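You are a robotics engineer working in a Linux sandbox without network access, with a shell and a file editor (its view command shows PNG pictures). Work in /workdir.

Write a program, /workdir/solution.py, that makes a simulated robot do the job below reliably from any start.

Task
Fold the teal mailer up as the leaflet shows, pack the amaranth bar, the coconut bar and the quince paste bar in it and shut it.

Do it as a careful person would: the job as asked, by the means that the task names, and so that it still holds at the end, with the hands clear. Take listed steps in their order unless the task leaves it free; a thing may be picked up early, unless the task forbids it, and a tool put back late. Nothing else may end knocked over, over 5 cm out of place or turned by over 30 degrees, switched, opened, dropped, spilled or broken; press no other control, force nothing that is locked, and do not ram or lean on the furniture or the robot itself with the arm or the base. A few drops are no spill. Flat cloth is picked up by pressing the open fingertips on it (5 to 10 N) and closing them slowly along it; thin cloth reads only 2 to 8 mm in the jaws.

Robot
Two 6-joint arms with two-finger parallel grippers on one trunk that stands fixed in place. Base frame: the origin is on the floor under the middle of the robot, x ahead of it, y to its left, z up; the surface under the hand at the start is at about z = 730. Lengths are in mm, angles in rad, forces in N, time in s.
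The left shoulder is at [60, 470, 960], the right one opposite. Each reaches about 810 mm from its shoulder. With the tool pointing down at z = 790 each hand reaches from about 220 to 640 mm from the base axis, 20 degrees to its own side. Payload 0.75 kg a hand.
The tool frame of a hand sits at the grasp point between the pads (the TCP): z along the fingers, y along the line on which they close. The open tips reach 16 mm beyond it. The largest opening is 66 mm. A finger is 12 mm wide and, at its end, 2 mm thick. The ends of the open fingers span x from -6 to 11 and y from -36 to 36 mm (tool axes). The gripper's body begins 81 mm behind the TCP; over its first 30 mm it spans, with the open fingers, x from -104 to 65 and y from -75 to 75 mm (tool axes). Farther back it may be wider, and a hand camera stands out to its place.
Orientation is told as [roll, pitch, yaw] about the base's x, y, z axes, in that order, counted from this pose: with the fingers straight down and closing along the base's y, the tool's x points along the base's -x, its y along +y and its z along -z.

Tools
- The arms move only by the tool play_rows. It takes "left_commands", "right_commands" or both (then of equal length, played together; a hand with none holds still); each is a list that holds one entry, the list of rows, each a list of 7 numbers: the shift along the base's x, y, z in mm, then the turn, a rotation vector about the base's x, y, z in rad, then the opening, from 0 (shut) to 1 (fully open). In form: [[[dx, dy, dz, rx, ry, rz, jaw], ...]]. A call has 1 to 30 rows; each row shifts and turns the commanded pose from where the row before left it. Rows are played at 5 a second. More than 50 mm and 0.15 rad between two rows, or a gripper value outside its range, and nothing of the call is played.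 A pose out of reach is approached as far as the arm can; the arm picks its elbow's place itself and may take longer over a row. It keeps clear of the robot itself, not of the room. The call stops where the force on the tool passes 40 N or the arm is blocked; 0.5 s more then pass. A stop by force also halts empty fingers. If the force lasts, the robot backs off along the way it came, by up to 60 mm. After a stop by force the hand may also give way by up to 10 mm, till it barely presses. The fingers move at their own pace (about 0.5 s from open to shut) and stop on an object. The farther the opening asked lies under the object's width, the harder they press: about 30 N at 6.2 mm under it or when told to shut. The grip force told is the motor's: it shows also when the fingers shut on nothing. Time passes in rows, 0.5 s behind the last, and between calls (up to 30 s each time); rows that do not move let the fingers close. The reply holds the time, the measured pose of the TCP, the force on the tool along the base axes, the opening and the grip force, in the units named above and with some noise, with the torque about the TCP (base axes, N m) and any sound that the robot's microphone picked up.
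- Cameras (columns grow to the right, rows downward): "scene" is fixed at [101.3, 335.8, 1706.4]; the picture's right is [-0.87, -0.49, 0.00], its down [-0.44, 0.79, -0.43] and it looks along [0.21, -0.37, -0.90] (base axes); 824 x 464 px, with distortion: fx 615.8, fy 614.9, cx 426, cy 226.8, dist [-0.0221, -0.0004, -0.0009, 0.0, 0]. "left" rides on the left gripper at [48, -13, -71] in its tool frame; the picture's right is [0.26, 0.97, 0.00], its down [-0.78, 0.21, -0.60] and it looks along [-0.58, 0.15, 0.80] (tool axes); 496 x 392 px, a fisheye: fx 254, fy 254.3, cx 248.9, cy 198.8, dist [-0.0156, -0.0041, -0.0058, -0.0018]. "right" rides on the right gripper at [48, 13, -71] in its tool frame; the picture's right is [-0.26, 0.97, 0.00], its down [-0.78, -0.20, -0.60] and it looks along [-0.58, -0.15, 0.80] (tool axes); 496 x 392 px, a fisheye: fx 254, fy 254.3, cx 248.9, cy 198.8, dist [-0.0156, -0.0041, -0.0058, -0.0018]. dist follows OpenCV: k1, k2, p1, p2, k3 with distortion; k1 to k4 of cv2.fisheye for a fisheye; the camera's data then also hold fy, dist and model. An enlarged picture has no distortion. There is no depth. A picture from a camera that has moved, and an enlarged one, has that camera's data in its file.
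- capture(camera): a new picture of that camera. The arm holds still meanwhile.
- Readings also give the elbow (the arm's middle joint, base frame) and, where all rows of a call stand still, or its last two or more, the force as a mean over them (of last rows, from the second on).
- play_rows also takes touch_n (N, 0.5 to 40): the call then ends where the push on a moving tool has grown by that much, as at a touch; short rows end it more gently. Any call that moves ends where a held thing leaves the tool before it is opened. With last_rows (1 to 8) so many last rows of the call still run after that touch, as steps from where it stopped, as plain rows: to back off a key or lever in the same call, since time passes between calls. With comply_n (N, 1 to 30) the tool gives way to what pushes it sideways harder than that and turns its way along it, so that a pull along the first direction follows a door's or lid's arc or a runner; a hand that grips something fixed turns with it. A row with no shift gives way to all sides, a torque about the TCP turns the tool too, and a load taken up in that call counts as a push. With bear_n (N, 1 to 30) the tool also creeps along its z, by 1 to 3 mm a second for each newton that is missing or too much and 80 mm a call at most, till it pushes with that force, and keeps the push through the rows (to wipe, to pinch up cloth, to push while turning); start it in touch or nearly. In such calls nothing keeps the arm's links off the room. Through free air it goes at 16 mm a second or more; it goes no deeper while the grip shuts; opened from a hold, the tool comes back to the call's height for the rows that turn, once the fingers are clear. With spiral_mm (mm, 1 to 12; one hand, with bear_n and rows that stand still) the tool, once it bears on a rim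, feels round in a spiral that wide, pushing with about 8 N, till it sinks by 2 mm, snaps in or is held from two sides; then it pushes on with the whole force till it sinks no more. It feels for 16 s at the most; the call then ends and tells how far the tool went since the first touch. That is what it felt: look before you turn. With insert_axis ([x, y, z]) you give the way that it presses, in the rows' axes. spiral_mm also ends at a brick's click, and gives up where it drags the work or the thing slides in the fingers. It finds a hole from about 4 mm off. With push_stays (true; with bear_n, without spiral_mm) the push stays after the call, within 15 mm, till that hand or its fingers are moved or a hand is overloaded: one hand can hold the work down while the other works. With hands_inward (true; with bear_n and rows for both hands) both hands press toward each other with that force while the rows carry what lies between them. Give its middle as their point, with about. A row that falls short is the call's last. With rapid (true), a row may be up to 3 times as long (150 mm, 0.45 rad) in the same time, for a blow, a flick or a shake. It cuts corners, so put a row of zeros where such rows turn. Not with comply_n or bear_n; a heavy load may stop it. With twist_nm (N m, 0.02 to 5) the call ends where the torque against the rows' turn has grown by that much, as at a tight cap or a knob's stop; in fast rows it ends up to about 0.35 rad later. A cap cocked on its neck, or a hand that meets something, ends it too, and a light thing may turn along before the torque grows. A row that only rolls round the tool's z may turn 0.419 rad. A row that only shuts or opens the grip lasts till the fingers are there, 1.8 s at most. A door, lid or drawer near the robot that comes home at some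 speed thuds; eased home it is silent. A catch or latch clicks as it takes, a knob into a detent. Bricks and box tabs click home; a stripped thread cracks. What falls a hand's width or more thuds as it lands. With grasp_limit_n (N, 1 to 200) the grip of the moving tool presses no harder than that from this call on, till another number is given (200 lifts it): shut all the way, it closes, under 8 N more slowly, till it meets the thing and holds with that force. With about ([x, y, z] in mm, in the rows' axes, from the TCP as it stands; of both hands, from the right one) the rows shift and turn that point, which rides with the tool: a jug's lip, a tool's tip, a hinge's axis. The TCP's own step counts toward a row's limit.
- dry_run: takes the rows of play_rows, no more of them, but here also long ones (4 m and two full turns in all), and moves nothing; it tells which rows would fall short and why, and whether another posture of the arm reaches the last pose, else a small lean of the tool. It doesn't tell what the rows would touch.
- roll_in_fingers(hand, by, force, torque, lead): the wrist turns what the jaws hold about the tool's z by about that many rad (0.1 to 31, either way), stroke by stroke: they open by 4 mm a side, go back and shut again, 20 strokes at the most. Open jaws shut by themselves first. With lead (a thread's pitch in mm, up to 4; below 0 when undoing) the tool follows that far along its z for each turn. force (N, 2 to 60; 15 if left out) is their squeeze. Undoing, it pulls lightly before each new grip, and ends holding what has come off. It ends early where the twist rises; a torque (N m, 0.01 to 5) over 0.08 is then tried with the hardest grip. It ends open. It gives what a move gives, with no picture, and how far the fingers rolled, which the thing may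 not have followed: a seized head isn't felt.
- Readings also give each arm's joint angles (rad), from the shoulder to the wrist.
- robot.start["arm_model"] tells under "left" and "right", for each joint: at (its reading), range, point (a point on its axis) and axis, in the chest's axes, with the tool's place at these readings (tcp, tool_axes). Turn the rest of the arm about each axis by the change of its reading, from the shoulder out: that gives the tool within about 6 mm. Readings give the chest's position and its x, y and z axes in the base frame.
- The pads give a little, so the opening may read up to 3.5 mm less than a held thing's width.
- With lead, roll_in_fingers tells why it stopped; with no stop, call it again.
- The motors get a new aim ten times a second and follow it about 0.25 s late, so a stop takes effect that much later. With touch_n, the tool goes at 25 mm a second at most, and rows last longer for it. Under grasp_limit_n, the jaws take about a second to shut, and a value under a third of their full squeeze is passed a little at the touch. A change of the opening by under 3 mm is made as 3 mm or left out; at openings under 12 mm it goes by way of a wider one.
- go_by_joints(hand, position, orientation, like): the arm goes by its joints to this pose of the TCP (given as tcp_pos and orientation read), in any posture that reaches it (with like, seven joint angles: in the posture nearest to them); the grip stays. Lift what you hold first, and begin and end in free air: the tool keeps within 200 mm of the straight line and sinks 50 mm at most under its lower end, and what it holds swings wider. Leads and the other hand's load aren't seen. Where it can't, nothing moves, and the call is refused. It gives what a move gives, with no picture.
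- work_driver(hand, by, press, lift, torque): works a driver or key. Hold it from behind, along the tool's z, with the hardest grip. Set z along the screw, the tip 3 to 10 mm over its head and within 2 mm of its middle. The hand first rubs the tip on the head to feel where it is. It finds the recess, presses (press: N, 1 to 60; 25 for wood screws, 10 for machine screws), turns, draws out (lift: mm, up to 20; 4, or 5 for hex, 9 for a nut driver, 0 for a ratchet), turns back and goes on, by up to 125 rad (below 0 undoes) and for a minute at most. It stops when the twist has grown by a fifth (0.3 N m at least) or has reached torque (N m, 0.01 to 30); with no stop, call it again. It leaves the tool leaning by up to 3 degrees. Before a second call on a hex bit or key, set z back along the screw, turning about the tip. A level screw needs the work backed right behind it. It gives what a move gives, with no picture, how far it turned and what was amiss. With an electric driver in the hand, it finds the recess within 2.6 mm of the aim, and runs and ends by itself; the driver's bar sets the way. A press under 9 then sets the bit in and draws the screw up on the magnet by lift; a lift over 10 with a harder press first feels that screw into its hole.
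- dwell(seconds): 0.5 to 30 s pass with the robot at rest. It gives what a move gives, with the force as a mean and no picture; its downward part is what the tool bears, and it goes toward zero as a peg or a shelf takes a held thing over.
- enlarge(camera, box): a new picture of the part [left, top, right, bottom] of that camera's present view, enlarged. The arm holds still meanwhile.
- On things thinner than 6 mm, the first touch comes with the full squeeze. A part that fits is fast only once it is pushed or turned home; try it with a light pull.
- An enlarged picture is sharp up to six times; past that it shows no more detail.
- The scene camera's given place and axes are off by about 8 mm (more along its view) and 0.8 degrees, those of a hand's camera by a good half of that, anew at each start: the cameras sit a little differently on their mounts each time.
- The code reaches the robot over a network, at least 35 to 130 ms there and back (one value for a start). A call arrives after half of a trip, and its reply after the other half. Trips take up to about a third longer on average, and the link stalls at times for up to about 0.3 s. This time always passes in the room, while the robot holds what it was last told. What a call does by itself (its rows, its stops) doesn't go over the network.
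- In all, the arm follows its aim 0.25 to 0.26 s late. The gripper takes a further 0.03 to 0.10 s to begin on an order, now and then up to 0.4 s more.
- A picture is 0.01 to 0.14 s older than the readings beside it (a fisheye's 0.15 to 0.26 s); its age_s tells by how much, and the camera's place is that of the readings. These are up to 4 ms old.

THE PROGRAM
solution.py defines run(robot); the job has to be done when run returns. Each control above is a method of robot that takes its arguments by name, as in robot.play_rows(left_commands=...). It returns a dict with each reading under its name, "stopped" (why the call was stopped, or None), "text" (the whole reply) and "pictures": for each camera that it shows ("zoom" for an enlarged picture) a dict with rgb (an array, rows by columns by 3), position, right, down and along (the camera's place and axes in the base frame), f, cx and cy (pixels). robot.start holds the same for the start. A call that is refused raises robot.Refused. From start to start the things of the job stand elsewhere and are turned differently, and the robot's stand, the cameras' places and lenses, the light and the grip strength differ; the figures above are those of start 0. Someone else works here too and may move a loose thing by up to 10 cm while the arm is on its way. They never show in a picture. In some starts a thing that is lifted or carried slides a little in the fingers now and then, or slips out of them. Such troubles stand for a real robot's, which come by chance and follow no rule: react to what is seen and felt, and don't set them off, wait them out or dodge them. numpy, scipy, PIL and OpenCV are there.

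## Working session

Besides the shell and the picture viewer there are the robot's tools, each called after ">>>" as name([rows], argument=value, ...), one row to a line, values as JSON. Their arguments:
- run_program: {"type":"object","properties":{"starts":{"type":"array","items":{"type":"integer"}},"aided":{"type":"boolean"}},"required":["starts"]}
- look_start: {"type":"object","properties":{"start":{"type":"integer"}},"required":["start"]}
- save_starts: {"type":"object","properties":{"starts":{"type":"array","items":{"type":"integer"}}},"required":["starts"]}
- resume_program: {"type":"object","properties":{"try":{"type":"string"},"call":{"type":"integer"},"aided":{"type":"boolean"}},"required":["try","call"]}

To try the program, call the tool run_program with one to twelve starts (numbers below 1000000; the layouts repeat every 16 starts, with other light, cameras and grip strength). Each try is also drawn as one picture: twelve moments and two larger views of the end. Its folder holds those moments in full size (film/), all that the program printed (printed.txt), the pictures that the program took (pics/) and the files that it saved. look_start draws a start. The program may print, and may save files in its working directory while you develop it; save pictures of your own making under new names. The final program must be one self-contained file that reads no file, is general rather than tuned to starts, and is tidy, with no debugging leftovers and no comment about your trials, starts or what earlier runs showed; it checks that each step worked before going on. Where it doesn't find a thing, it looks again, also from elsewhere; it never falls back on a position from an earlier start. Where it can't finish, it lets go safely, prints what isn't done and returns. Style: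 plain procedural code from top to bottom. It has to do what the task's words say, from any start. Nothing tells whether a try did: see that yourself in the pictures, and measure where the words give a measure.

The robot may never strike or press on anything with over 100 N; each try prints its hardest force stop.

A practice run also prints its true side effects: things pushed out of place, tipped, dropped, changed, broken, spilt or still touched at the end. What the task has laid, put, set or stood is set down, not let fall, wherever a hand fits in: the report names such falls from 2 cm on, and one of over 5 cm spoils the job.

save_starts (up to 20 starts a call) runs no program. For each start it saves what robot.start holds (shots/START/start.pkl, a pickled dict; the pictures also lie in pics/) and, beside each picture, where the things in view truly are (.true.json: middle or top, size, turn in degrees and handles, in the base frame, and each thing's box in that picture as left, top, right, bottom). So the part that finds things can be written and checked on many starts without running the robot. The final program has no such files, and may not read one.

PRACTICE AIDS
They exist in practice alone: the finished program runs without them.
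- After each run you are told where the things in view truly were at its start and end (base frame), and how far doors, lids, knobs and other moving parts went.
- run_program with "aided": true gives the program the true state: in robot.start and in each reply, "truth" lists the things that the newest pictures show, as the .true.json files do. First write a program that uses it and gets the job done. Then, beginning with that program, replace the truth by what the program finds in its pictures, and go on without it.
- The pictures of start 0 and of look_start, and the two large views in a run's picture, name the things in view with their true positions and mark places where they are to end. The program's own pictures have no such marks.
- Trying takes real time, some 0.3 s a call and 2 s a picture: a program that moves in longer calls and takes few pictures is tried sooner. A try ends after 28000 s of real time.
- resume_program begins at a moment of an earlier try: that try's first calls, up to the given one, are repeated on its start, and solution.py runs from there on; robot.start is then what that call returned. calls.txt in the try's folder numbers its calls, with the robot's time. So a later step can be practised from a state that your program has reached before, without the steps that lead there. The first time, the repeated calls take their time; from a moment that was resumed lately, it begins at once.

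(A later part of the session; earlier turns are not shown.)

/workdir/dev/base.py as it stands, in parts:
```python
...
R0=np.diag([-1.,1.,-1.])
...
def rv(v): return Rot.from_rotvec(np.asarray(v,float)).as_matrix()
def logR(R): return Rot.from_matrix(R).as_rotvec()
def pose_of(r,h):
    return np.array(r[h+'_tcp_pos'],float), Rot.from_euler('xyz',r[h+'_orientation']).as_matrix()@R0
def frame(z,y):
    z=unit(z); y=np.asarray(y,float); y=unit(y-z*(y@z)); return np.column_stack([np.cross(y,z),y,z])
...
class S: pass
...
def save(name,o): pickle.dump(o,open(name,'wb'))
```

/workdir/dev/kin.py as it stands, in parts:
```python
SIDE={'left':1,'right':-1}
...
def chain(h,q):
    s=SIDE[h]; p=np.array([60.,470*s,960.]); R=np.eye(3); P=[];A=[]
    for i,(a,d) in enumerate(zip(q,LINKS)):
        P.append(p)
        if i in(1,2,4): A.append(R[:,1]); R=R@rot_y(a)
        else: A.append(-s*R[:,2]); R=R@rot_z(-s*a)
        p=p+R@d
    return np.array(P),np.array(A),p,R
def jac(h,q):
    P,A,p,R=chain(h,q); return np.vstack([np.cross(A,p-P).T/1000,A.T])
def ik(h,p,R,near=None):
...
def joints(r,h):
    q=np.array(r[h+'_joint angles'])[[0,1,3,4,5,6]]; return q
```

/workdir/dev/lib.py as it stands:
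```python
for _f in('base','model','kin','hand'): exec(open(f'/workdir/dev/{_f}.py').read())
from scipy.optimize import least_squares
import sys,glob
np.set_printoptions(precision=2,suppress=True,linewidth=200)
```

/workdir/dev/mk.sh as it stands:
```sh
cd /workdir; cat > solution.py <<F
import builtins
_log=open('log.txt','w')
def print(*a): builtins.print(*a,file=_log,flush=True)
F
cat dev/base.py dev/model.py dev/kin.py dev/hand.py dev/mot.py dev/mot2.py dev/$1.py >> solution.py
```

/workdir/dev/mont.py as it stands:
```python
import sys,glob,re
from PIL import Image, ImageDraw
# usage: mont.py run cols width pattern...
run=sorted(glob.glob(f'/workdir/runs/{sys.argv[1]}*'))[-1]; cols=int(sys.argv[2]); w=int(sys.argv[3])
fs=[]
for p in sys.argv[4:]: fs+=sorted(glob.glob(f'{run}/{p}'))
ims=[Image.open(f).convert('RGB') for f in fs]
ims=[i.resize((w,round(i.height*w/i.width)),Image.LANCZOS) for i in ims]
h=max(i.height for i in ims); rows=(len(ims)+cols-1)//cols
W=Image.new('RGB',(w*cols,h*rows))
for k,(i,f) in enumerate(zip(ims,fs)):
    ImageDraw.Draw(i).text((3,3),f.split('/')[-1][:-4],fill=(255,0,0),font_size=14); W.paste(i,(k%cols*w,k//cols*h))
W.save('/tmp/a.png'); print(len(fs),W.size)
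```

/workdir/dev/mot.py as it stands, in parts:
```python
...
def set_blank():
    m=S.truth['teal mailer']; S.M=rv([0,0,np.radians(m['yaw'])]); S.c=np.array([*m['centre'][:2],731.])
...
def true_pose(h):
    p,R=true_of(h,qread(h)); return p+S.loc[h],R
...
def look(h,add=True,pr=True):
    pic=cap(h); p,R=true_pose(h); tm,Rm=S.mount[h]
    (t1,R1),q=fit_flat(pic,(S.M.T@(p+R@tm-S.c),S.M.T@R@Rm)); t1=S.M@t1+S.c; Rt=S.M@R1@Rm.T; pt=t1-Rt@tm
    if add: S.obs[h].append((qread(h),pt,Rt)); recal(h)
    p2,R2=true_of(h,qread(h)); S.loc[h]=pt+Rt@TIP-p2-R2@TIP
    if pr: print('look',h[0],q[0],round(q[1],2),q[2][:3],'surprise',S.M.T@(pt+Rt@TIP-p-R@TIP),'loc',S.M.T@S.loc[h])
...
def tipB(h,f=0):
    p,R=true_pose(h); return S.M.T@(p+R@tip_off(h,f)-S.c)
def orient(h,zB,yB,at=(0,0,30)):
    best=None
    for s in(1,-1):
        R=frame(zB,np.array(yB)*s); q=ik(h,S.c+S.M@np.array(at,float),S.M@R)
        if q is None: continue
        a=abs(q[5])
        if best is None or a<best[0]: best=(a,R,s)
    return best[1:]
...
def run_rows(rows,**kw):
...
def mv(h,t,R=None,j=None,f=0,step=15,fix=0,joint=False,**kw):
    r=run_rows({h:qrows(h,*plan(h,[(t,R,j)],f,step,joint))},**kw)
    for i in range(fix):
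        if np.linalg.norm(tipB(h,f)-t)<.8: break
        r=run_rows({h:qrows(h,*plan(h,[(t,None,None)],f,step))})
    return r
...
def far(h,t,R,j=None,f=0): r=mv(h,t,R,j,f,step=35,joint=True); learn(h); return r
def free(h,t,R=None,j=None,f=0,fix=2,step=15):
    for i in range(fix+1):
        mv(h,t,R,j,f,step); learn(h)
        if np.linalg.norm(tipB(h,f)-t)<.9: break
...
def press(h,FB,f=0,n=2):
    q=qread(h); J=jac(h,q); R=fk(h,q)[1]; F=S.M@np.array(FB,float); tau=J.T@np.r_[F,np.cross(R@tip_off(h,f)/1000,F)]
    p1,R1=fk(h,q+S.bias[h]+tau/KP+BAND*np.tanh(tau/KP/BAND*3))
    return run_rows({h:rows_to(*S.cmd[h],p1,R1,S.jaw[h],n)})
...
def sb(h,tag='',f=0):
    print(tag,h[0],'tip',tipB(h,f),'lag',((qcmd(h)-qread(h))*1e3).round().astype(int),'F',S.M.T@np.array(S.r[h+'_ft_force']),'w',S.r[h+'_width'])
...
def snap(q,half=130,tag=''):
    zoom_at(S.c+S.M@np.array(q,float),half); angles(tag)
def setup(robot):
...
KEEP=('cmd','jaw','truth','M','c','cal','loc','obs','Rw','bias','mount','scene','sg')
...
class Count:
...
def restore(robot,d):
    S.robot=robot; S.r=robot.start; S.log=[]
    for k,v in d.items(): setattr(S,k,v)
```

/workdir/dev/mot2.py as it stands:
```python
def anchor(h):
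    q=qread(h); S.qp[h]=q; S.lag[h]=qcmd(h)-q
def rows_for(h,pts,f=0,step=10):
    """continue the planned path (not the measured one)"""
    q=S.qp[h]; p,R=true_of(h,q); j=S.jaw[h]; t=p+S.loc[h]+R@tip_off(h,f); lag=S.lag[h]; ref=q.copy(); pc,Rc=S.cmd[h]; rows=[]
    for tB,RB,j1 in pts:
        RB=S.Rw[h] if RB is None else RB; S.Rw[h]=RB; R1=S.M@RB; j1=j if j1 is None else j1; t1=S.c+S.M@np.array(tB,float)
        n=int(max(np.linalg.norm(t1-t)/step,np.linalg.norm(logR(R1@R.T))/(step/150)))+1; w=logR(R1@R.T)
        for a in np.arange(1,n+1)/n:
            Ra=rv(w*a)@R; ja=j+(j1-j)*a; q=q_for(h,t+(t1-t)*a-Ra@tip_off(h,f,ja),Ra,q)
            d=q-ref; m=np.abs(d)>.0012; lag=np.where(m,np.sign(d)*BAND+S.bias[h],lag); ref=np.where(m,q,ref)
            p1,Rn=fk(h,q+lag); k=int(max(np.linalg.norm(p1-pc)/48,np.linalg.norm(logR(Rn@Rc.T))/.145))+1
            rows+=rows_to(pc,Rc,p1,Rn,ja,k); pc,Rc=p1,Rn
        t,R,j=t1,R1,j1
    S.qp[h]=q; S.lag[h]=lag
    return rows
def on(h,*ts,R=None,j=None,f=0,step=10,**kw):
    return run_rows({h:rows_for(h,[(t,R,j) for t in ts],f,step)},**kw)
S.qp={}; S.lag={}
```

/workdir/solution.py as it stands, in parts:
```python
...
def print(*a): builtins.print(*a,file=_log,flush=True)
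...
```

```bash
cd /workdir; tail -n +7 runs/012_start3/log.txt | cut -c1-220; cat > dev/t11.py <<'E'
exec(open('/workdir/dev/lib.py').read())
L=pickle.load(open(sys.argv[1],'rb'))
for h in SIDE:
    Q=[];LAG=[];TAU=[]; last=None
    for c,r in L:
        if 'reach' in r['text']: print('desync'); break
        if last is not None and np.allclose(last,c[h][0]): continue
        last=c[h][0]; q=ik(h,*pose_of(r,h),joints(r,h)); qc=ik(h,*c[h],q)
        Q.append(q); LAG.append(qc-q); TAU.append(jac(h,q).T@np.r_[r[h+'_ft_force'],r[h+'_wrist_torque']])
    Q,LAG,TAU=map(np.array,(Q,LAG,TAU)); G=[]
    for q in Q:
        P,A,p,R=chain(h,q); pts=[(P[1]+P[2])/2,(P[2]+P[4])/2,P[4]+100*R[:,2]]
        G.append([[np.cross(A[i],pts[k]-P[i])[2]/1000*(k>=(0,0,1,2,2,2)[i]) for k in range(3)] for i in range(6)])
    G=np.array(G)
    for i in range(6):
        X=np.column_stack([TAU[:,i],np.ones(len(Q)),G[:,i]]); w=np.linalg.lstsq(X,LAG[:,i]*1e3,rcond=1e-3)[0]
        print(h,i,'1/K',w[0].round(2),'K',(1e3/w[0]).round(),w[1:],'res',np.std(X@w-LAG[:,i]*1e3).round(2),'tau pct',np.percentile(TAU[:,i],[5,25,75,95]))
E
python3 dev/t11.py runs/012_start3/log.pkl
```

```text
def 750 right hand would fall short: row 17, 18, 19, 20, 21, 22, 23, 24, 25, 26 (row 17: the arm would meet the robot's body; short by 4.0 mm and 0.0 rad; no clear posture reache
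def 800 right hand would fall short: row 22, 23, 24, 25, 26 (row 22: the arm would meet the robot's body; short by 7.0 mm and 0.0 rad; no clear posture reaches the last pose from
def 880 every row is in reach
rot90 750 right hand would fall short: row 16, 17, 18, 19, 20, 21, 22, 23, 24, 25, 26 (row 16: the arm would meet the robot's body; short by 4.0 mm and 0.0 rad; no clear posture re
rot90 800 right hand would fall short: row 18, 19, 20, 21, 22, 23, 24, 25, 26 (row 18: the arm would meet the robot's body; short by 4.0 mm and 0.0 rad; no clear posture reaches th
rot90 880 every row is in reach
tilt 750 right hand would fall short: row 14, 15, 16, 17, 18, 19, 20, 21, 22, 23, 24, 25, 26 (row 14: the arm would meet the robot's body; short by 5.0 mm and 0.0 rad; no clear po
tilt 800 right hand would fall short: row 16, 17, 18, 19, 20, 21, 22, 23, 24, 25, 26 (row 16: the arm would meet the robot's body; short by 12.0 mm and 0.0 rad; no clear posture r
tilt 880 every row is in reach
side 750 right hand would fall short: row 17, 18, 19, 20, 21, 22, 23, 24, 25, 26 (row 17: the arm would meet the robot's body; short by 4.0 mm and 0.0 rad; no clear posture reache
side 800 right hand would fall short: row 21, 22, 23, 24, 25, 26 (row 21: the arm would meet the robot's body; short by 6.0 mm and 0.0 rad; no clear posture reaches the last pose 
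side 880 every row is in reach
look r 158 0.14 [0.9 0.4 0.4] surprise [2.7 0.1 4.2] loc [ 1.3 -0.7  2.6]
 r tip [-0.8 21.2  4.5] lag [  0  17  -6   7 -13   1] F [ 3.5 -7.1 19.3] w 65.9
 r tip [ 7.4 71.4  5.3] lag [-13  12 -15  -8  -1   1] F [ 0.4 -9.9 11.6] w 65.9
 | [386.0, -99.0, 731.0] -74.0 0 {}
 r tip [14.  72.  39.5] lag [ -2 -53 -11  -4   3  -1] F [ 0.7 -0.8 -3.3] w 65.9
 | [386.0, -99.0, 731.0] -74.0 0 {}
left 0 1/K -3.8 K -263.0 [-0.79  0.    0.    0.  ] res 3.2 tau pct [-0.75 -0.38  0.18  0.78]
left 1 1/K 4.8 K 208.0 [-87.18 -48.46 -85.53 -68.11] res 3.35 tau pct [-1.25 -0.57  1.08  1.41]
left 2 1/K -8.27 K -121.0 [-174.21    0.    125.7  -592.38] res 4.94 tau pct [-1.64 -1.29  2.51  2.64]
left 3 1/K 1.41 K 708.0 [  0.59   0.     0.   239.68] res 3.24 tau pct [-0.31 -0.16 -0.04  0.14]
left 4 1/K 2.49 K 402.0 [  6.28   0.     0.   395.12] res 4.94 tau pct [-1.22 -0.63  2.06  2.15]
left 5 1/K -178.12 K -6.0 [-0.74  0.    0.   -0.  ] res 5.01 tau pct [-0.03 -0.02  0.    0.03]
right 0 1/K -5.43 K -184.0 [-0.69  0.    0.    0.  ] res 2.98 tau pct [-0.5  -0.26  0.11  1.07]
right 1 1/K -6.99 K -143.0 [ -34.55 -487.79  479.86 -261.17] res 16.69 tau pct [-5.08 -0.16  0.83  1.74]
right 2 1/K -5.0 K -200.0 [ 4.67 -0.   94.74 -4.22] res 3.86 tau pct [-1.77 -1.33  1.37  2.08]
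right 3 1/K -15.46 K -65.0 [  0.76   0.     0.   276.69] res 3.4 tau pct [-0.21 -0.08  0.01  0.36]
right 4 1/K -2.71 K -369.0 [-1.63  0.    0.   60.04] res 4.83 tau pct [-1.12 -0.94  1.29  2.21]
right 5 1/K 28.83 K 35.0 [-1.61  0.    0.    0.  ] res 4.26 tau pct [-0.02 -0.01  0.02  0.07]
```

```bash
cd /workdir; cat >> dev/mot2.py <<'E'
def toB(p): return S.M.T@(np.array(p,float)-S.c)
def lean(h,a,yaw=0): return rv([-SIDE[h]*a,0,0])@rv([0,0,yaw])@R0
def square(c1,yaw):
    M1=rv([0,0,np.radians(yaw)]); c1=np.array([*c1,731.]); P={'left':np.array([-125,0,0.]),'right':np.array([125,0,0.])}
    for h in SIDE: far(h,P[h]+[0,0,50],S.M.T@lean(h,.35),0); look(h,pr=False); free(h,P[h]+[0,0,10],fix=0); anchor(h); on(h,P[h]+[0,0,-3],step=4)
    w=logR(M1@S.M.T); n=int(max(np.linalg.norm(c1-S.c)/8,abs(w[2])/.06))+1; rows={}
    for h in SIDE: rows[h]=rows_for(h,[(toB(S.c+(c1-S.c)*a+rv(w*a)@S.M@(P[h]+[0,0,-3])),None,None) for a in np.arange(1,n+1)/n],step=40)
    run_rows(rows)
    for h in SIDE: anchor(h); on(h,tipB(h)+[0,0,60],step=20)
    snap([0,0,0],200,'square'); set_blank()
    for h in SIDE: S.Rw[h]=S.M.T@true_pose(h)[1]
def main(body,robot):
    try: body(robot)
    finally: save('log.pkl',S.log)
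def resume(robot,path):
    d=pickle.load(open(path,'rb')); restore(Count(robot,d.pop('n',0)),d)
def checkpoint(name):
    save(name+'.pkl',{**{k:getattr(S,k) for k in KEEP+('qp','lag')},'n':S.robot.n}); print('CHECKPOINT',name,'after call',S.robot.n,'clock',S.r['clock'])
def run(robot): main(body,robot)
E
cat > dev/e7.py <<'E'
def body(robot):
    setup(Count(robot)); square((400,-110),-90); checkpoint('c0')
    A,Hd='left','right'
    R,s=orient(Hd,[-.5,0,-1],[0,1,0]); far(Hd,[20,0,50],R,0); free(Hd,[20,0,10])
    mv(Hd,[20,0,0],step=4); press(Hd,[0,0,-18]); sb(Hd)
    R,s=orient(A,[.4,0,-1],[-1,0,0],[-200,0,30])
    far(A,[-212,-25,50],R,0); look(A); checkpoint('c1')
    def arc(phi,r): return [-146-r*np.cos(np.radians(phi)),-25,r*np.sin(np.radians(phi))]
    free(A,[-213,-25,6]); anchor(A)
    on(A,[-212,-25,-4],step=4); sb(A,'down')
    on(A,[-198,-25,-4],step=4); sb(A,'in')
    for a in(10,20,40,60):
        on(A,arc(a-5,53),arc(a,53),step=8); sb(A,'arc%d'%a); snap([-150,0,0],100)
    on(A,arc(60,80)); snap([-150,0,0],100,'rel')
    for a in(75,90,110,130):
        on(A,[-215,-25,50],[-215,-25,8]); on(A,arc(10,45),arc(30,45),arc(a-40,45),arc(a-20,45),arc(a,45)); sb(A,'push%d'%a); snap([-150,0,0],100)
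        on(A,arc(a-30,45),arc(a-50,45),arc(20,60)); snap([-150,0,0],100,'rel')
E
sh dev/mk.sh e7; cat > dev/lg.sh <<'E'
d=$(ls -d /workdir/runs/* | tail -1); echo $d; grep -v '^mount' $d/log.txt | tail -n +${1:-1} | cut -c1-230
E
```

```text
(no output)
```

>>> run_program(starts=[3], aided=true)

```text
start 3: the program ran to its end; ended at 93 s after 70 calls; force stops 0; side effects: gift box is still touched; picture: runs/013_start3/film.png
truly, at the start (base frame, mm): teal mailer middle [349.0, -111.0, 731.0], turned -68.0 degrees; amaranth bar middle [469.0, 162.0, 738.0], turned -83.0 degrees; teal mailer inside top [352.0, -110.0, 733.0], turned -68.0 degrees; coconut bar middle [371.0, 143.0, 738.0], turned 134.0 degrees; quince paste bar middle [570.0, 154.0, 738.0], turned 21.0 degrees; teal mailer front wall middle [274.0, -142.0, 731.0], turned to 0.0 degrees (shut 90.0, open 0.0); teal mailer right front ear middle [314.0, -236.0, 731.0], turned to -0.0 degrees (shut 90.0, open 0.0); teal mailer right outer wall middle [391.0, -216.0, 731.0], turned to -0.0 degrees (shut 90.0, open 0.0); teal mailer back wall middle [424.0, -80.0, 731.0], turned to -0.0 degrees (shut 90.0, open 0.0); teal mailer right wall top middle [404.0, -246.0, 731.0], turned to -0.0 degrees (shut 90.0, open 0.0); teal mailer left front ear middle [236.0, -46.0, 731.0], turned to -0.0 degrees (shut 90.0, open 0.0); teal mailer left outer wall middle [306.0, -6.0, 731.0], turned to -0.0 degrees (shut 90.0, open 0.0); teal mailer right back ear middle [461.0, -176.0, 731.0], turned to 0.0 degrees (shut 90.0, open 0.0); teal mailer right inner wall middle [416.0, -276.0, 731.0], turned to -0.0 degrees (shut 90.0, open 0.0); teal mailer left inner wall middle [281.0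, 54.0, 731.0], turned to -0.0 degrees (shut 90.0, open 0.0); teal mailer left wall top middle [293.0, 24.0, 731.0], turned to -0.0 degrees (shut 90.0, open 0.0)
truly, at the end (base frame, mm): teal mailer middle [379.0, -119.0, 731.0], turned -76.0 degrees; amaranth bar middle [469.0, 162.0, 738.0], turned -83.0 degrees; teal mailer inside top [383.0, -118.0, 733.0], turned -76.0 degrees; coconut bar middle [371.0, 143.0, 738.0], turned 134.0 degrees; quince paste bar middle [570.0, 154.0, 738.0], turned 21.0 degrees; teal mailer left inner wall middle [340.0, 39.0, 758.0], turned to 60.3 degrees (shut 90.0, open 0.0); teal mailer left wall top middle [344.0, 23.0, 733.0], turned to 1.4 degrees (shut 90.0, open 0.0); teal mailer right outer wall middle [406.0, -228.0, 732.0], turned to 0.1 degrees (shut 90.0, open 0.0); teal mailer back wall middle [458.0, -99.0, 732.0], turned to 0.0 degrees (shut 90.0, open 0.0); teal mailer front wall middle [300.0, -138.0, 732.0], turned to 0.0 degrees (shut 90.0, open 0.0); teal mailer right back ear middle [481.0, -199.0, 732.0], turned to 0.0 degrees (shut 90.0, open 0.0); teal mailer right front ear middle [326.0, -237.0, 732.0], turned to 0.0 degrees (shut 90.0, open 0.0); teal mailer left outer wall middle [352.0, -9.0, 732.0], turned to 0.9 degrees (shut 90.0, open 0.0); teal mailer right wall top middle [414.0, -260.0, 732.0], turned to 0.3 degrees (shut 90.0, open 0.0); teal mailer left front ear middle [277.0, -38.0, 732.0], turned to 0.0 degrees (shut 90.0, open 0.0); teal mailer right inner wall middle [421.0, -291.0, 732.0], turned to -0.0 degrees (shut 90.0, open 0.0)
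truly, parts that move: teal mailer front wall turns from 90 (shut) to 0 (open) degrees: 0 at the start, 0 to 0 on the way, 0 at the end; teal mailer right front ear turns from 90 (shut) to 0 (open) degrees: -0 at the start, -0 to -0 on the way, 0 at the end; teal mailer right outer wall turns from 90 (shut) to 0 (open) degrees: -0 at the start, -0 to 0.1 on the way, 0.1 at the end; teal mailer back wall turns from 90 (shut) to 0 (open) degrees: -0 at the start, -0 to -0 on the way, 0 at the end; teal mailer right wall top turns from 90 (shut) to 0 (open) degrees: -0 at the start, -0 to 0.3 on the way, 0.3 at the end; teal mailer left front ear turns from 90 (shut) to 0 (open) degrees: -0 at the start, -0 to -0 on the way, 0 at the end; teal mailer left outer wall turns from 90 (shut) to 0 (open) degrees: -0 at the start, -0 to 6.2 on the way, 0.9 at the end; teal mailer right back ear turns from 90 (shut) to 0 (open) degrees: 0 at the start, 0 to 0 on the way, 0 at the end
```

```bash
cd /workdir; sh dev/lg.sh 5; python3 dev/mont.py 013 5 390 'pics/*_zoom.png'
```

```text
/workdir/runs/013_start3
square | [377.0, -117.0, 732.0] -76.0 0 {}
CHECKPOINT c0 after call 30 clock 41.1
 r tip [18.4  2.1  3.8] lag [  3  27  21 -17 -11   3] F [-2.   4.9 24.6] w 0.0
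look l 80 0.12 [0.6 0.8 1.6] surprise [ 4.3 -2.5 -0.2] loc [ 2.8 -0.5  0.3]
CHECKPOINT c1 after call 36 clock 49.5
down l tip [-211.9  -25.6   -0.3] lag [  6   8 -12  12 -23 -11] F [-14.1  -3.4  14.3] w 0.0
in l tip [-203.1  -23.6   -0.5] lag [ 14  15 -27  -3 -12  11] F [-25.6  -5.6  21.2] w 0.0
arc10 l tip [-203.1  -23.2    5.7] lag [ 11 -49   0   6  -2   4] F [-0.8  3.6 -4. ] w 0.0
 | [379.0, -118.0, 731.0] -76.0 0 {'outerL': 1.9, 'innerL': 0.9, 'topL': 1.2}
arc20 l tip [-201.3  -23.3   14.5] lag [ 12 -49 -18   6  -8   5] F [-9.8  1.  -2. ] w 0.0
 | [379.0, -118.0, 731.0] -76.0 0 {'innerL': 7.4, 'topL': 7.1}
arc40 l tip [-192.   -23.3   34.3] lag [ 11 -37 -23   8  -8  -1] F [-14.2  -1.8   3.5] w 0.0
 | [379.0, -118.0, 731.0] -76.0 0 {'innerL': 23.6, 'topL': 13.5}
arc60 l tip [-171.7  -23.5   51.4] lag [  6  11 -13   3  -5   0] F [-10.5  -1.4   9.7] w 0.0
 | [379.0, -118.0, 731.0] -76.0 0 {'innerL': 56.5, 'topL': 6.6}
rel | [379.0, -118.0, 731.0] -76.0 0 {'innerL': 24.8}
push75 l tip [-158.7  -25.1   42.6] lag [  5  -1 -17  -4   2   6] F [-6.8 -2.2  3.7] w 0.0
 | [379.0, -119.0, 731.0] -76.0 0 {'outerL': 0.9, 'innerL': 64.9, 'topL': 11.8}
rel | [379.0, -119.0, 731.0] -76.0 0 {'innerL': 30.3, 'topL': 1.1}
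push90 l tip [-147.5  -24.9   44.5] lag [  5   1 -18   0   2   3] F [-6.6 -1.8  1.9] w 0.0
 | [379.0, -119.0, 731.0] -76.0 0 {'outerL': 6.2, 'innerL': 71.2, 'topL': 11.6}
rel | [379.0, -119.0, 731.0] -76.0 0 {'outerL': 0.8, 'innerL': 33.7, 'topL': 1.3}
push110 l tip [-133.3  -25.1   40.9] lag [  5   1 -21   2   0   4] F [-8.4 -2.4  1.4] w 0.0
 | [379.0, -119.0, 731.0] -76.0 0 {'outerL': 5.9, 'innerL': 93.8, 'topL': 11.6}
rel | [379.0, -119.0, 731.0] -76.0 0 {'outerL': 0.9, 'innerL': 45.6, 'topL': 1.3}
push130 l tip [-119.9  -25.1   32.5] lag [  5   1 -24   0   7   6] F [-8.6 -1.7  1.7] w 0.0
 | [379.0, -119.0, 731.0] -76.0 0 {'outerL': 5.9, 'innerL': 121.3, 'topL': 10.3}
rel | [379.0, -119.0, 731.0] -76.0 0 {'outerL': 0.9, 'innerL': 60.3, 'topL': 1.4}
14 (1950, 654)
```

View /tmp/a.png

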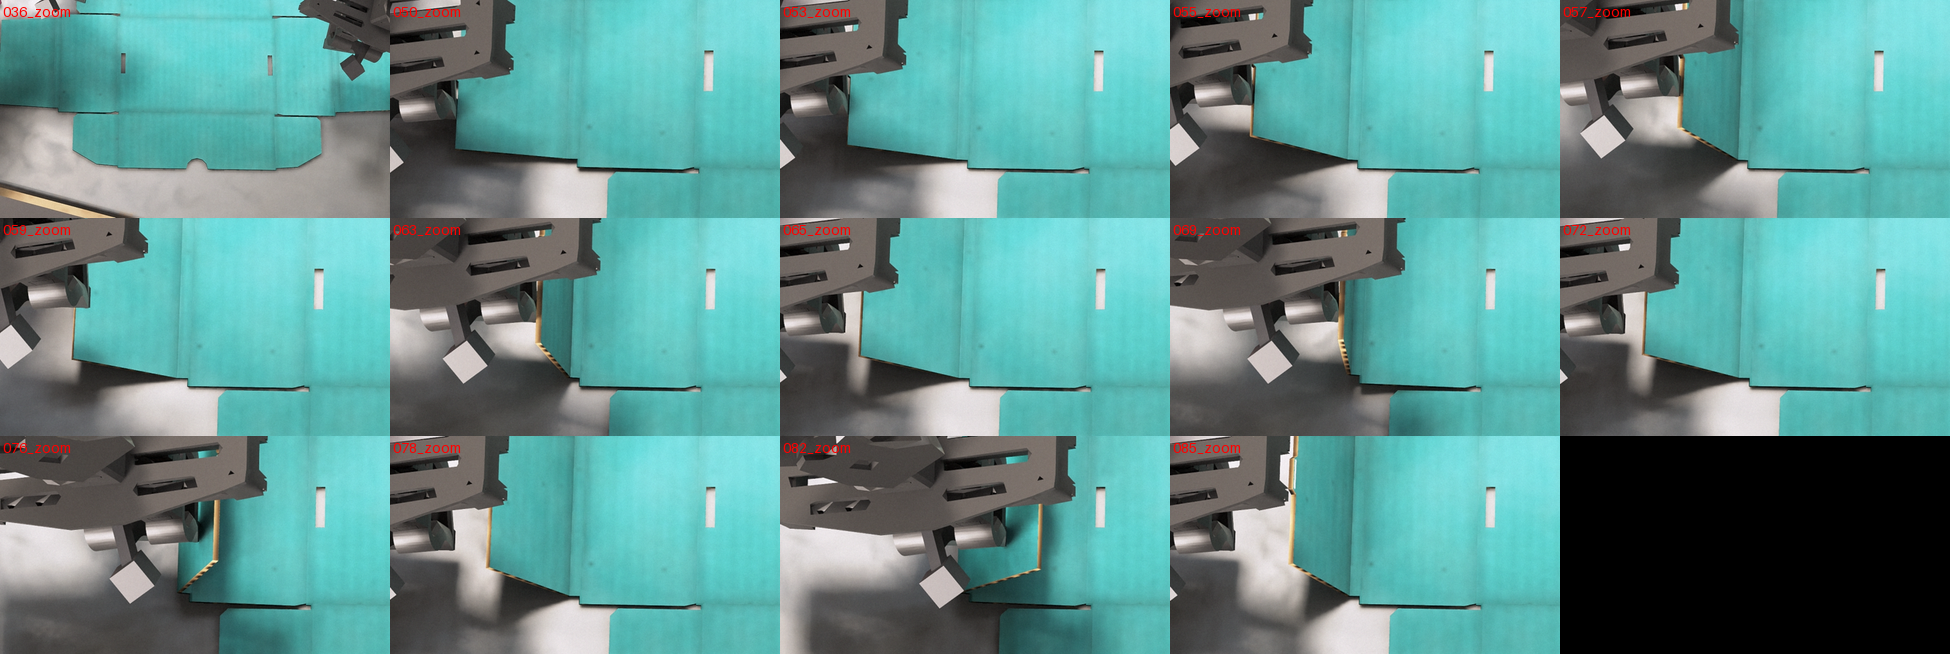

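```bash
cd /workdir; cat > dev/e9.py <<'E'
def body(robot):
    resume(robot,'/workdir/runs/013_start3/c1.pkl')
    A,Hd='left','right'
    def arc(phi,r): return [-146-r*np.cos(np.radians(phi)),-25,r*np.sin(np.radians(phi))]
    def sn(t): snap([-120,0,0],100,t)
    R,s=orient(A,[.15,0,-1],[-1,0,0],[-200,0,30])
    free(A,[-213,-25,6],R); anchor(A)
    on(A,[-211,-25,-2],step=4); sb(A,'down')
    on(A,[-198,-25,-1],step=4); sb(A,'in')
    on(A,*[arc(a,53) for a in(10,20,30,40,50,60)],step=8); sn('60')
    on(A,arc(60,80),[-215,-25,50],[-215,-25,8]); sn('rel')
    def push(a,dw):
        on(A,*[arc(b,42) for b in np.linspace(20,a,9)]); sb(A,'push%d'%a); sn('')
        if dw: S.robot.dwell(seconds=dw); sn('dwelt')
        on(A,*[arc(b,42) for b in np.linspace(a,40,7)],arc(30,70)); sn('rel')
    push(120,0); push(120,0); push(120,20); S.robot.dwell(seconds=20); sn('later')
    push(150,0); push(170,0); push(185,0); push(190,5)
    on(A,[-200,-25,80],[-110,-25,80],[-110,-25,40])
    for a in(60,30,10):
        on(A,*[arc(b,45) for b in np.linspace(130,a,7)]); sn('back%d'%a); on(A,*[arc(b,45) for b in np.linspace(a,135,7)]); sn('rel')
E
sh dev/mk.sh e9
```

```text
(no output)
```

>>> resume_program(try="013_start3", call=36, aided=true)

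```text
start 3: the program ran to its end; ended at 181 s after 55 calls; force stops 0; side effects: gift box is still touched; picture: runs/014_start3/film.png
truly, at the start (base frame, mm): teal mailer middle [349.0, -111.0, 731.0], turned -68.0 degrees; amaranth bar middle [469.0, 162.0, 738.0], turned -83.0 degrees; teal mailer inside top [352.0, -110.0, 733.0], turned -68.0 degrees; coconut bar middle [371.0, 143.0, 738.0], turned 134.0 degrees; quince paste bar middle [570.0, 154.0, 738.0], turned 21.0 degrees; teal mailer front wall middle [274.0, -142.0, 731.0], turned to 0.0 degrees (shut 90.0, open 0.0); teal mailer right front ear middle [314.0, -236.0, 731.0], turned to -0.0 degrees (shut 90.0, open 0.0); teal mailer right outer wall middle [391.0, -216.0, 731.0], turned to -0.0 degrees (shut 90.0, open 0.0); teal mailer back wall middle [424.0, -80.0, 731.0], turned to -0.0 degrees (shut 90.0, open 0.0); teal mailer right wall top middle [404.0, -246.0, 731.0], turned to -0.0 degrees (shut 90.0, open 0.0); teal mailer left front ear middle [236.0, -46.0, 731.0], turned to -0.0 degrees (shut 90.0, open 0.0); teal mailer left outer wall middle [306.0, -6.0, 731.0], turned to -0.0 degrees (shut 90.0, open 0.0); teal mailer right back ear middle [461.0, -176.0, 731.0], turned to 0.0 degrees (shut 90.0, open 0.0); teal mailer right inner wall middle [416.0, -276.0, 731.0], turned to -0.0 degrees (shut 90.0, open 0.0); teal mailer left inner wall middle [281.0, 54.0, 731.0], turned to -0.0 degrees (shut 90.0, open 0.0); teal mailer left wall top middle [293.0, 24.0, 731.0], turned to -0.0 degrees (shut 90.0, open 0.0)
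truly, at the end (base frame, mm): teal mailer middle [381.0, -121.0, 731.0], turned -76.0 degrees; amaranth bar middle [469.0, 162.0, 738.0], turned -83.0 degrees; teal mailer inside top [384.0, -120.0, 733.0], turned -76.0 degrees; coconut bar middle [371.0, 143.0, 738.0], turned 134.0 degrees; quince paste bar middle [570.0, 154.0, 738.0], turned 21.0 degrees; teal mailer left outer wall middle [353.0, -12.0, 731.0], turned to -0.0 degrees (shut 90.0, open 0.0); teal mailer left wall top middle [345.0, 20.0, 732.0], turned to 8.4 degrees (shut 90.0, open 0.0); teal mailer left inner wall middle [339.0, 46.0, 750.0], turned to 28.4 degrees (shut 90.0, open 0.0); teal mailer left front ear middle [279.0, -41.0, 732.0], turned to 0.0 degrees (shut 90.0, open 0.0); teal mailer right outer wall middle [408.0, -231.0, 731.0], turned to 0.0 degrees (shut 90.0, open 0.0); teal mailer back wall middle [459.0, -102.0, 731.0], turned to 0.0 degrees (shut 90.0, open 0.0); teal mailer front wall middle [302.0, -141.0, 732.0], turned to 0.0 degrees (shut 90.0, open 0.0); teal mailer right back ear middle [483.0, -202.0, 732.0], turned to 0.0 degrees (shut 90.0, open 0.0); teal mailer right front ear middle [328.0, -240.0, 732.0], turned to 0.0 degrees (shut 90.0, open 0.0); teal mailer right wall top middle [416.0, -263.0, 732.0], turned to 0.2 degrees (shut 90.0, open 0.0); teal mailer left back ear middle [433.0, -3.0, 732.0], turned to 0.0 degrees (shut 90.0, open 0.0)
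truly, parts that move: teal mailer front wall turns from 90 (shut) to 0 (open) degrees: 0 at the start, 0 to 0 on the way, 0 at the end; teal mailer right front ear turns from 90 (shut) to 0 (open) degrees: -0 at the start, -0 to -0 on the way, 0 at the end; teal mailer right outer wall turns from 90 (shut) to 0 (open) degrees: -0 at the start, -0 to -0 on the way, 0 at the end; teal mailer back wall turns from 90 (shut) to 0 (open) degrees: -0 at the start, -0 to -0 on the way, 0 at the end; teal mailer right wall top turns from 90 (shut) to 0 (open) degrees: -0 at the start, -0 to 0.3 on the way, 0.2 at the end; teal mailer left front ear turns from 90 (shut) to 0 (open) degrees: -0 at the start, -0 to -0 on the way, 0 at the end; teal mailer left outer wall turns from 90 (shut) to 0 (open) degrees: -0 at the start, -0 to 1.5 on the way, -0 at the end; teal mailer right back ear turns from 90 (shut) to 0 (open) degrees: 0 at the start, 0 to 0 on the way, 0 at the end
```

```bash
cd /workdir; sh dev/lg.sh 1 | sed 's/\[3[0-9.]*, -[0-9.]*, 73..0\]//'
```

```text
/workdir/runs/014_start3
down l tip [-212.   -25.9   -0.8] lag [  2   1 -11   3 -14  -4] F [-8.2 -1.1  7.8] w 0.0
in l tip [-205.3  -24.3   -0.7] lag [ 10   6 -26   1  -8  12] F [-18.9  -4.7  11. ] w 0.0
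60 |  -76.0 0 {'innerL': 57.2, 'topL': 3.0}
rel |  -76.0 0 {'innerL': 25.1}
push120 l tip [-127.5  -24.3   35.3] lag [  6   1 -21  -2   8  11] F [-7.7 -1.5  1.7] w 0.0
 |  -76.0 0 {'innerL': 105.6, 'topL': 9.7}
rel |  -76.0 0 {'innerL': 46.6}
push120 l tip [-127.6  -24.3   34.4] lag [  7  -5 -14  -4  -1   9] F [-8.9 -0.9  2.6] w 0.0
 |  -76.0 0 {'outerL': 1.5, 'innerL': 106.3, 'topL': 8.3}
rel |  -76.0 0 {'outerL': 0.9, 'innerL': 55.7, 'topL': 1.4}
push120 l tip [-127.8  -24.2   35.3] lag [  5  -2 -16   3  -1  -2] F [-7.1 -2.3  1.8] w 0.0
 |  -76.0 0 {'innerL': 107.4, 'topL': 7.6}
dwelt |  -76.0 0 {'innerL': 109.9, 'topL': 7.6}
rel |  -76.0 0 {'outerL': 1.0, 'innerL': 64.5, 'topL': 1.4}
later |  -76.0 0 {'outerL': 1.0, 'innerL': 64.5, 'topL': 1.4}
push150 l tip [-111.   -24.4   20.8] lag [  6  -1 -15  -4   4  11] F [-8.5 -3.1  2. ] w 0.0
 |  -76.0 0 {'innerL': 142.4, 'topL': 7.4}
rel |  -76.0 0 {'outerL': 1.0, 'innerL': 73.5, 'topL': 1.4}
push170 l tip [-106.1  -25.7   10. ] lag [  3   6 -19   0  -8   6] F [-7.9 -1.8  4.7] w 0.0
 |  -76.0 0 {'innerL': 154.6, 'topL': 15.4}
rel |  -76.0 0 {'innerL': 81.9, 'topL': 2.7}
push185 l tip [-104.7  -24.9    4.5] lag [  3  17 -21   1 -11   3] F [-15.   -3.5  15.1] w 0.0
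 |  -76.0 0 {'innerL': 154.1, 'topL': 25.8}
rel |  -76.0 0 {'innerL': 86.7, 'topL': 10.1}
push190 l tip [-104.4  -25.6    4.7] lag [  2  21 -13   0 -26  -4] F [-17.2  -4.   18.2] w 0.0
 |  -76.0 0 {'innerL': 154.1, 'topL': 25.9}
dwelt |  -76.0 0 {'innerL': 154.0, 'topL': 26.0}
rel |  -76.0 0 {'innerL': 91.8, 'topL': 12.4}
back60 |  -76.0 0 {'innerL': 44.6, 'topL': 5.7}
rel |  -76.0 0 {'innerL': 71.8, 'topL': 8.5}
back30 |  -76.0 0 {'innerL': 17.3, 'topL': 4.6}
rel |  -76.0 0 {'innerL': 45.6, 'topL': 8.5}
back10 |  -76.0 0 {'topL': 4.3}
rel |  -76.0 0 {'innerL': 28.4, 'topL': 8.4}
```

```bash
cd /workdir; python3 - <<'E'
import re
s=open('dev/mot2.py').read()
s=s.replace("on(h,P[h]+[0,0,-3],step=4)","touch(h,P[h]+[0,0,2],3); sb(h)").replace("(P[h]+[0,0,-3])","(P[h]+[0,0,S.zt[h]])").replace("    run_rows(rows)\n","    run_rows(rows); sb('left'); sb('right')\n")
s+='''
S.zt={}
def touch(h,t,depth,f=0):
    z=t[2]-depth
    for i in range(5):
        on(h,[t[0],t[1],z],f=f,step=4); m=tipB(h,f)[2]
        if m-z>depth-.7: break
        z=min(z-1.5,m-depth)
    S.zt[h]=z; return m
'''
open('dev/mot2.py','w').write(s)
E
cat > dev/e10.py <<'E'
def body(robot):
    setup(Count(robot)); square((400,-110),-90); checkpoint('c0')
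    A,Hd='right','left'
    far(A,[150,-60,150],S.M.T@lean(A,.3))
    far(Hd,[-50,35,50],S.M.T@lean(Hd,.65),0); free(Hd,[-50,35,10],fix=1); anchor(Hd); touch(Hd,[-50,35,2],6); sb(Hd)
    R=frame([-.3,.25,-1],[1,0,0]); 
    far(A,[40,-117,50],R,0); look(A); checkpoint('c1')
    def arc(phi,r): return [40,-51.5-r*np.cos(np.radians(phi)),r*np.sin(np.radians(phi))]
    def sn(t): snap([0,-50,0],100,t)
    free(A,[40,-121,6]); anchor(A); z=touch(A,[40,-121,-1],1.5); sb(A,'down')
    on(A,[40,-108,z-.5],step=4); sb(A,'in')
    on(A,*[arc(a,57) for a in(10,20,30,40,50,60)],step=8); sn('60')
    on(A,arc(60,85),[40,-122,50],[40,-122,8]); sn('rel')
    def push(a,dw):
        on(A,*[arc(b,45) for b in np.linspace(20,a,9)]); sb(A,'push%d'%a); sn('')
        if dw:
            for i in range(max(1,dw//30)): S.robot.dwell(seconds=min(dw,30))
        on(A,*[arc(b,45) for b in np.linspace(a,40,7)],arc(30,70)); sn('rel %d'%dw)
    push(125,0); push(125,10); push(125,30); push(125,60); push(150,0); push(170,0); push(185,0); push(185,10)
E
sh dev/mk.sh e10
```

```text
(no output)
```

>>> run_program(starts=[3], aided=true)

```text
start 3: the program ran to its end; ended at 245 s after 85 calls; force stops 0; side effects: gift box is still touched; picture: runs/015_start3/film.png
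truly, at the start (base frame, mm): teal mailer middle [349.0, -111.0, 731.0], turned -68.0 degrees; amaranth bar middle [469.0, 162.0, 738.0], turned -83.0 degrees; teal mailer inside top [352.0, -110.0, 733.0], turned -68.0 degrees; coconut bar middle [371.0, 143.0, 738.0], turned 134.0 degrees; quince paste bar middle [570.0, 154.0, 738.0], turned 21.0 degrees; teal mailer front wall middle [274.0, -142.0, 731.0], turned to 0.0 degrees (shut 90.0, open 0.0); teal mailer right front ear middle [314.0, -236.0, 731.0], turned to -0.0 degrees (shut 90.0, open 0.0); teal mailer right outer wall middle [391.0, -216.0, 731.0], turned to -0.0 degrees (shut 90.0, open 0.0); teal mailer back wall middle [424.0, -80.0, 731.0], turned to -0.0 degrees (shut 90.0, open 0.0); teal mailer right wall top middle [404.0, -246.0, 731.0], turned to -0.0 degrees (shut 90.0, open 0.0); teal mailer left front ear middle [236.0, -46.0, 731.0], turned to -0.0 degrees (shut 90.0, open 0.0); teal mailer left outer wall middle [306.0, -6.0, 731.0], turned to -0.0 degrees (shut 90.0, open 0.0); teal mailer right back ear middle [461.0, -176.0, 731.0], turned to 0.0 degrees (shut 90.0, open 0.0); teal mailer right inner wall middle [416.0, -276.0, 731.0], turned to -0.0 degrees (shut 90.0, open 0.0); teal mailer left inner wall middle [281.0, 54.0, 731.0], turned to -0.0 degrees (shut 90.0, open 0.0); teal mailer left wall top middle [293.0, 24.0, 731.0], turned to -0.0 degrees (shut 90.0, open 0.0)
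truly, at the end (base frame, mm): teal mailer middle [375.0, -120.0, 731.0], turned -75.0 degrees; amaranth bar middle [469.0, 162.0, 738.0], turned -83.0 degrees; teal mailer inside top [379.0, -119.0, 733.0], turned -75.0 degrees; coconut bar middle [371.0, 143.0, 738.0], turned 134.0 degrees; quince paste bar middle [570.0, 154.0, 738.0], turned 21.0 degrees; teal mailer left back ear middle [426.0, 0.0, 732.0], turned to 0.0 degrees (shut 90.0, open 0.0); teal mailer left outer wall middle [346.0, -10.0, 731.0], turned to -0.0 degrees (shut 90.0, open 0.0); teal mailer back wall middle [453.0, -99.0, 731.0], turned to 0.0 degrees (shut 90.0, open 0.0); teal mailer left wall top middle [338.0, 21.0, 732.0], turned to 0.1 degrees (shut 90.0, open 0.0); teal mailer front wall middle [297.0, -140.0, 732.0], turned to 0.0 degrees (shut 90.0, open 0.0); teal mailer left lid wing middle [506.0, 12.0, 732.0], turned to 0.0 degrees (shut 90.0, open 0.0); teal mailer left inner wall middle [329.0, 52.0, 732.0], turned to -0.0 degrees (shut 90.0, open 0.0); teal mailer left front ear middle [272.0, -41.0, 732.0], turned to 0.0 degrees (shut 90.0, open 0.0); teal mailer lid middle [530.0, -79.0, 731.0], turned to -0.0 degrees (shut 90.0, open 0.0); teal mailer right front ear middle [324.0, -239.0, 732.0], turned to 0.0 degrees (shut 90.0, open 0.0); teal mailer right back ear middle [478.0, -198.0, 732.0], turned to 0.0 degrees (shut 90.0, open 0.0)
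truly, parts that move: teal mailer front wall turns from 90 (shut) to 0 (open) degrees: 0 at the start, 0 to 0 on the way, 0 at the end; teal mailer right front ear turns from 90 (shut) to 0 (open) degrees: -0 at the start, -0 to -0 on the way, 0 at the end; teal mailer right outer wall turns from 90 (shut) to 0 (open) degrees: -0 at the start, -0 to -0 on the way, -0 at the end; teal mailer back wall turns from 90 (shut) to 0 (open) degrees: -0 at the start, -0 to -0 on the way, 0 at the end; teal mailer right wall top turns from 90 (shut) to 0 (open) degrees: -0 at the start, -0 to 0.2 on the way, 0.2 at the end; teal mailer left front ear turns from 90 (shut) to 0 (open) degrees: -0 at the start, -0 to -0 on the way, 0 at the end; teal mailer left outer wall turns from 90 (shut) to 0 (open) degrees: -0 at the start, -0 to -0 on the way, -0 at the end; teal mailer right back ear turns from 90 (shut) to 0 (open) degrees: 0 at the start, 0 to 0 on the way, 0 at the end
```

```bash
cd /workdir; sh dev/lg.sh 5 | sed 's/, 73..0\]/]/'; python3 dev/mont.py 015 5 390 'pics/*_zoom.png'
```

```text
/workdir/runs/015_start3
 l tip [-122.9   -0.7    2.4] lag [ -4   3 -10   9 -10 -11] F [-6.2 -1.5  6.2] w 0.0
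 r tip [124.7   3.2   5.5] lag [ -2  15   3  12 -14  -6] F [ 2.9 -5.3 18.5] w 0.0
 l tip [-95.4  90.2   1.4] lag [ -9   5 -22 -10  11   1] F [-7.7 -3.9  5. ] w 0.0
 r tip [131.1   6.    5.5] lag [ -8  12 -11  -3  -3 -10] F [-1.4 -7.4 13.5] w 0.0
square | [372.0, -114.0] -75.0 0 {}
CHECKPOINT c0 after call 30 clock 41.1
 l tip [-46.8  36.1   1. ] lag [  5   2  -7   4 -11  -4] F [-8.2 -3.6  8.2] w 0.0
look r 117 0.11 [0.8 1.  0.6] surprise [-3.5  1.6 -3.7] loc [-1.2 -0.1 -0.3]
CHECKPOINT c1 after call 38 clock 54.4
down r tip [  50.4 -120.2   27.3] lag [ -160   375    19  -477   -29 -1708] F [-1.1  0.1  0.4] w 0.0
in r tip [ 19.7 -67.5  57.4] lag [ -158   239    70  -308    -4 -1869] F [ 0.  -0.6  0.6] w 0.0
60 | [374.0, -119.0] -75.0 0 {}
rel | [374.0, -119.0] -75.0 0 {}
push125 r tip [  1.3 -74.6  75.5] lag [ -298   438  -205   142  -112 -2443] F [ 0.5 -0.9  0.1] w 0.0
 | [374.0, -119.0] -75.0 0 {}
rel 0 | [374.0, -119.0] -75.0 0 {}
push125 r tip [-21.6   4.2  81.3] lag [ -156   281    22  -644    60 -1583] F [ 1.4 -4.1  2.7] w 0.0
 | [374.0, -119.0] -75.0 0 {}
rel 10 | [375.0, -119.0] -75.0 0 {}
push125 r tip [-22.5   3.1  82.1] lag [ -161   285    22  -617    55 -1612] F [ 1.2 -3.5  2.4] w 0.0
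 | [375.0, -119.0] -75.0 0 {}
rel 30 | [375.0, -119.0] -75.0 0 {}
push125 r tip [-22.8   2.8  81.9] lag [ -159   284    25  -580    61 -1651] F [ 1.7 -3.9  2.2] w 0.0
 | [375.0, -119.0] -75.0 0 {}
rel 60 | [375.0, -120.0] -75.0 0 {}
push150 r tip [-16.2  14.2  65.7] lag [ -152   291     0  -685    80 -1536] F [ 2. -4.  3.] w 0.0
 | [375.0, -120.0] -75.0 0 {}
rel 0 | [375.0, -120.0] -75.0 0 {}
push170 r tip [-10.6  15.5  50.1] lag [ -151   303   -20  -750    97 -1463] F [ 1.9 -3.4  2.9] w 0.0
 | [375.0, -120.0] -75.0 0 {}
rel 0 | [375.0, -120.0] -75.0 0 {}
push185 r tip [-7.  16.  41.3] lag [ -149   316   -28  -810   119 -1400] F [ 0.4 -0.1  1.2] w 0.0
 | [375.0, -120.0] -75.0 0 {}
rel 0 | [375.0, -120.0] -75.0 0 {}
push185 r tip [-7.3 15.9 41.4] lag [ -149   316   -27  -803   119 -1404] F [ 0.  -0.2  1.5] w 0.0
 | [375.0, -120.0] -75.0 0 {}
rel 10 | [375.0, -120.0] -75.0 0 {}
19 (1950, 872)
```

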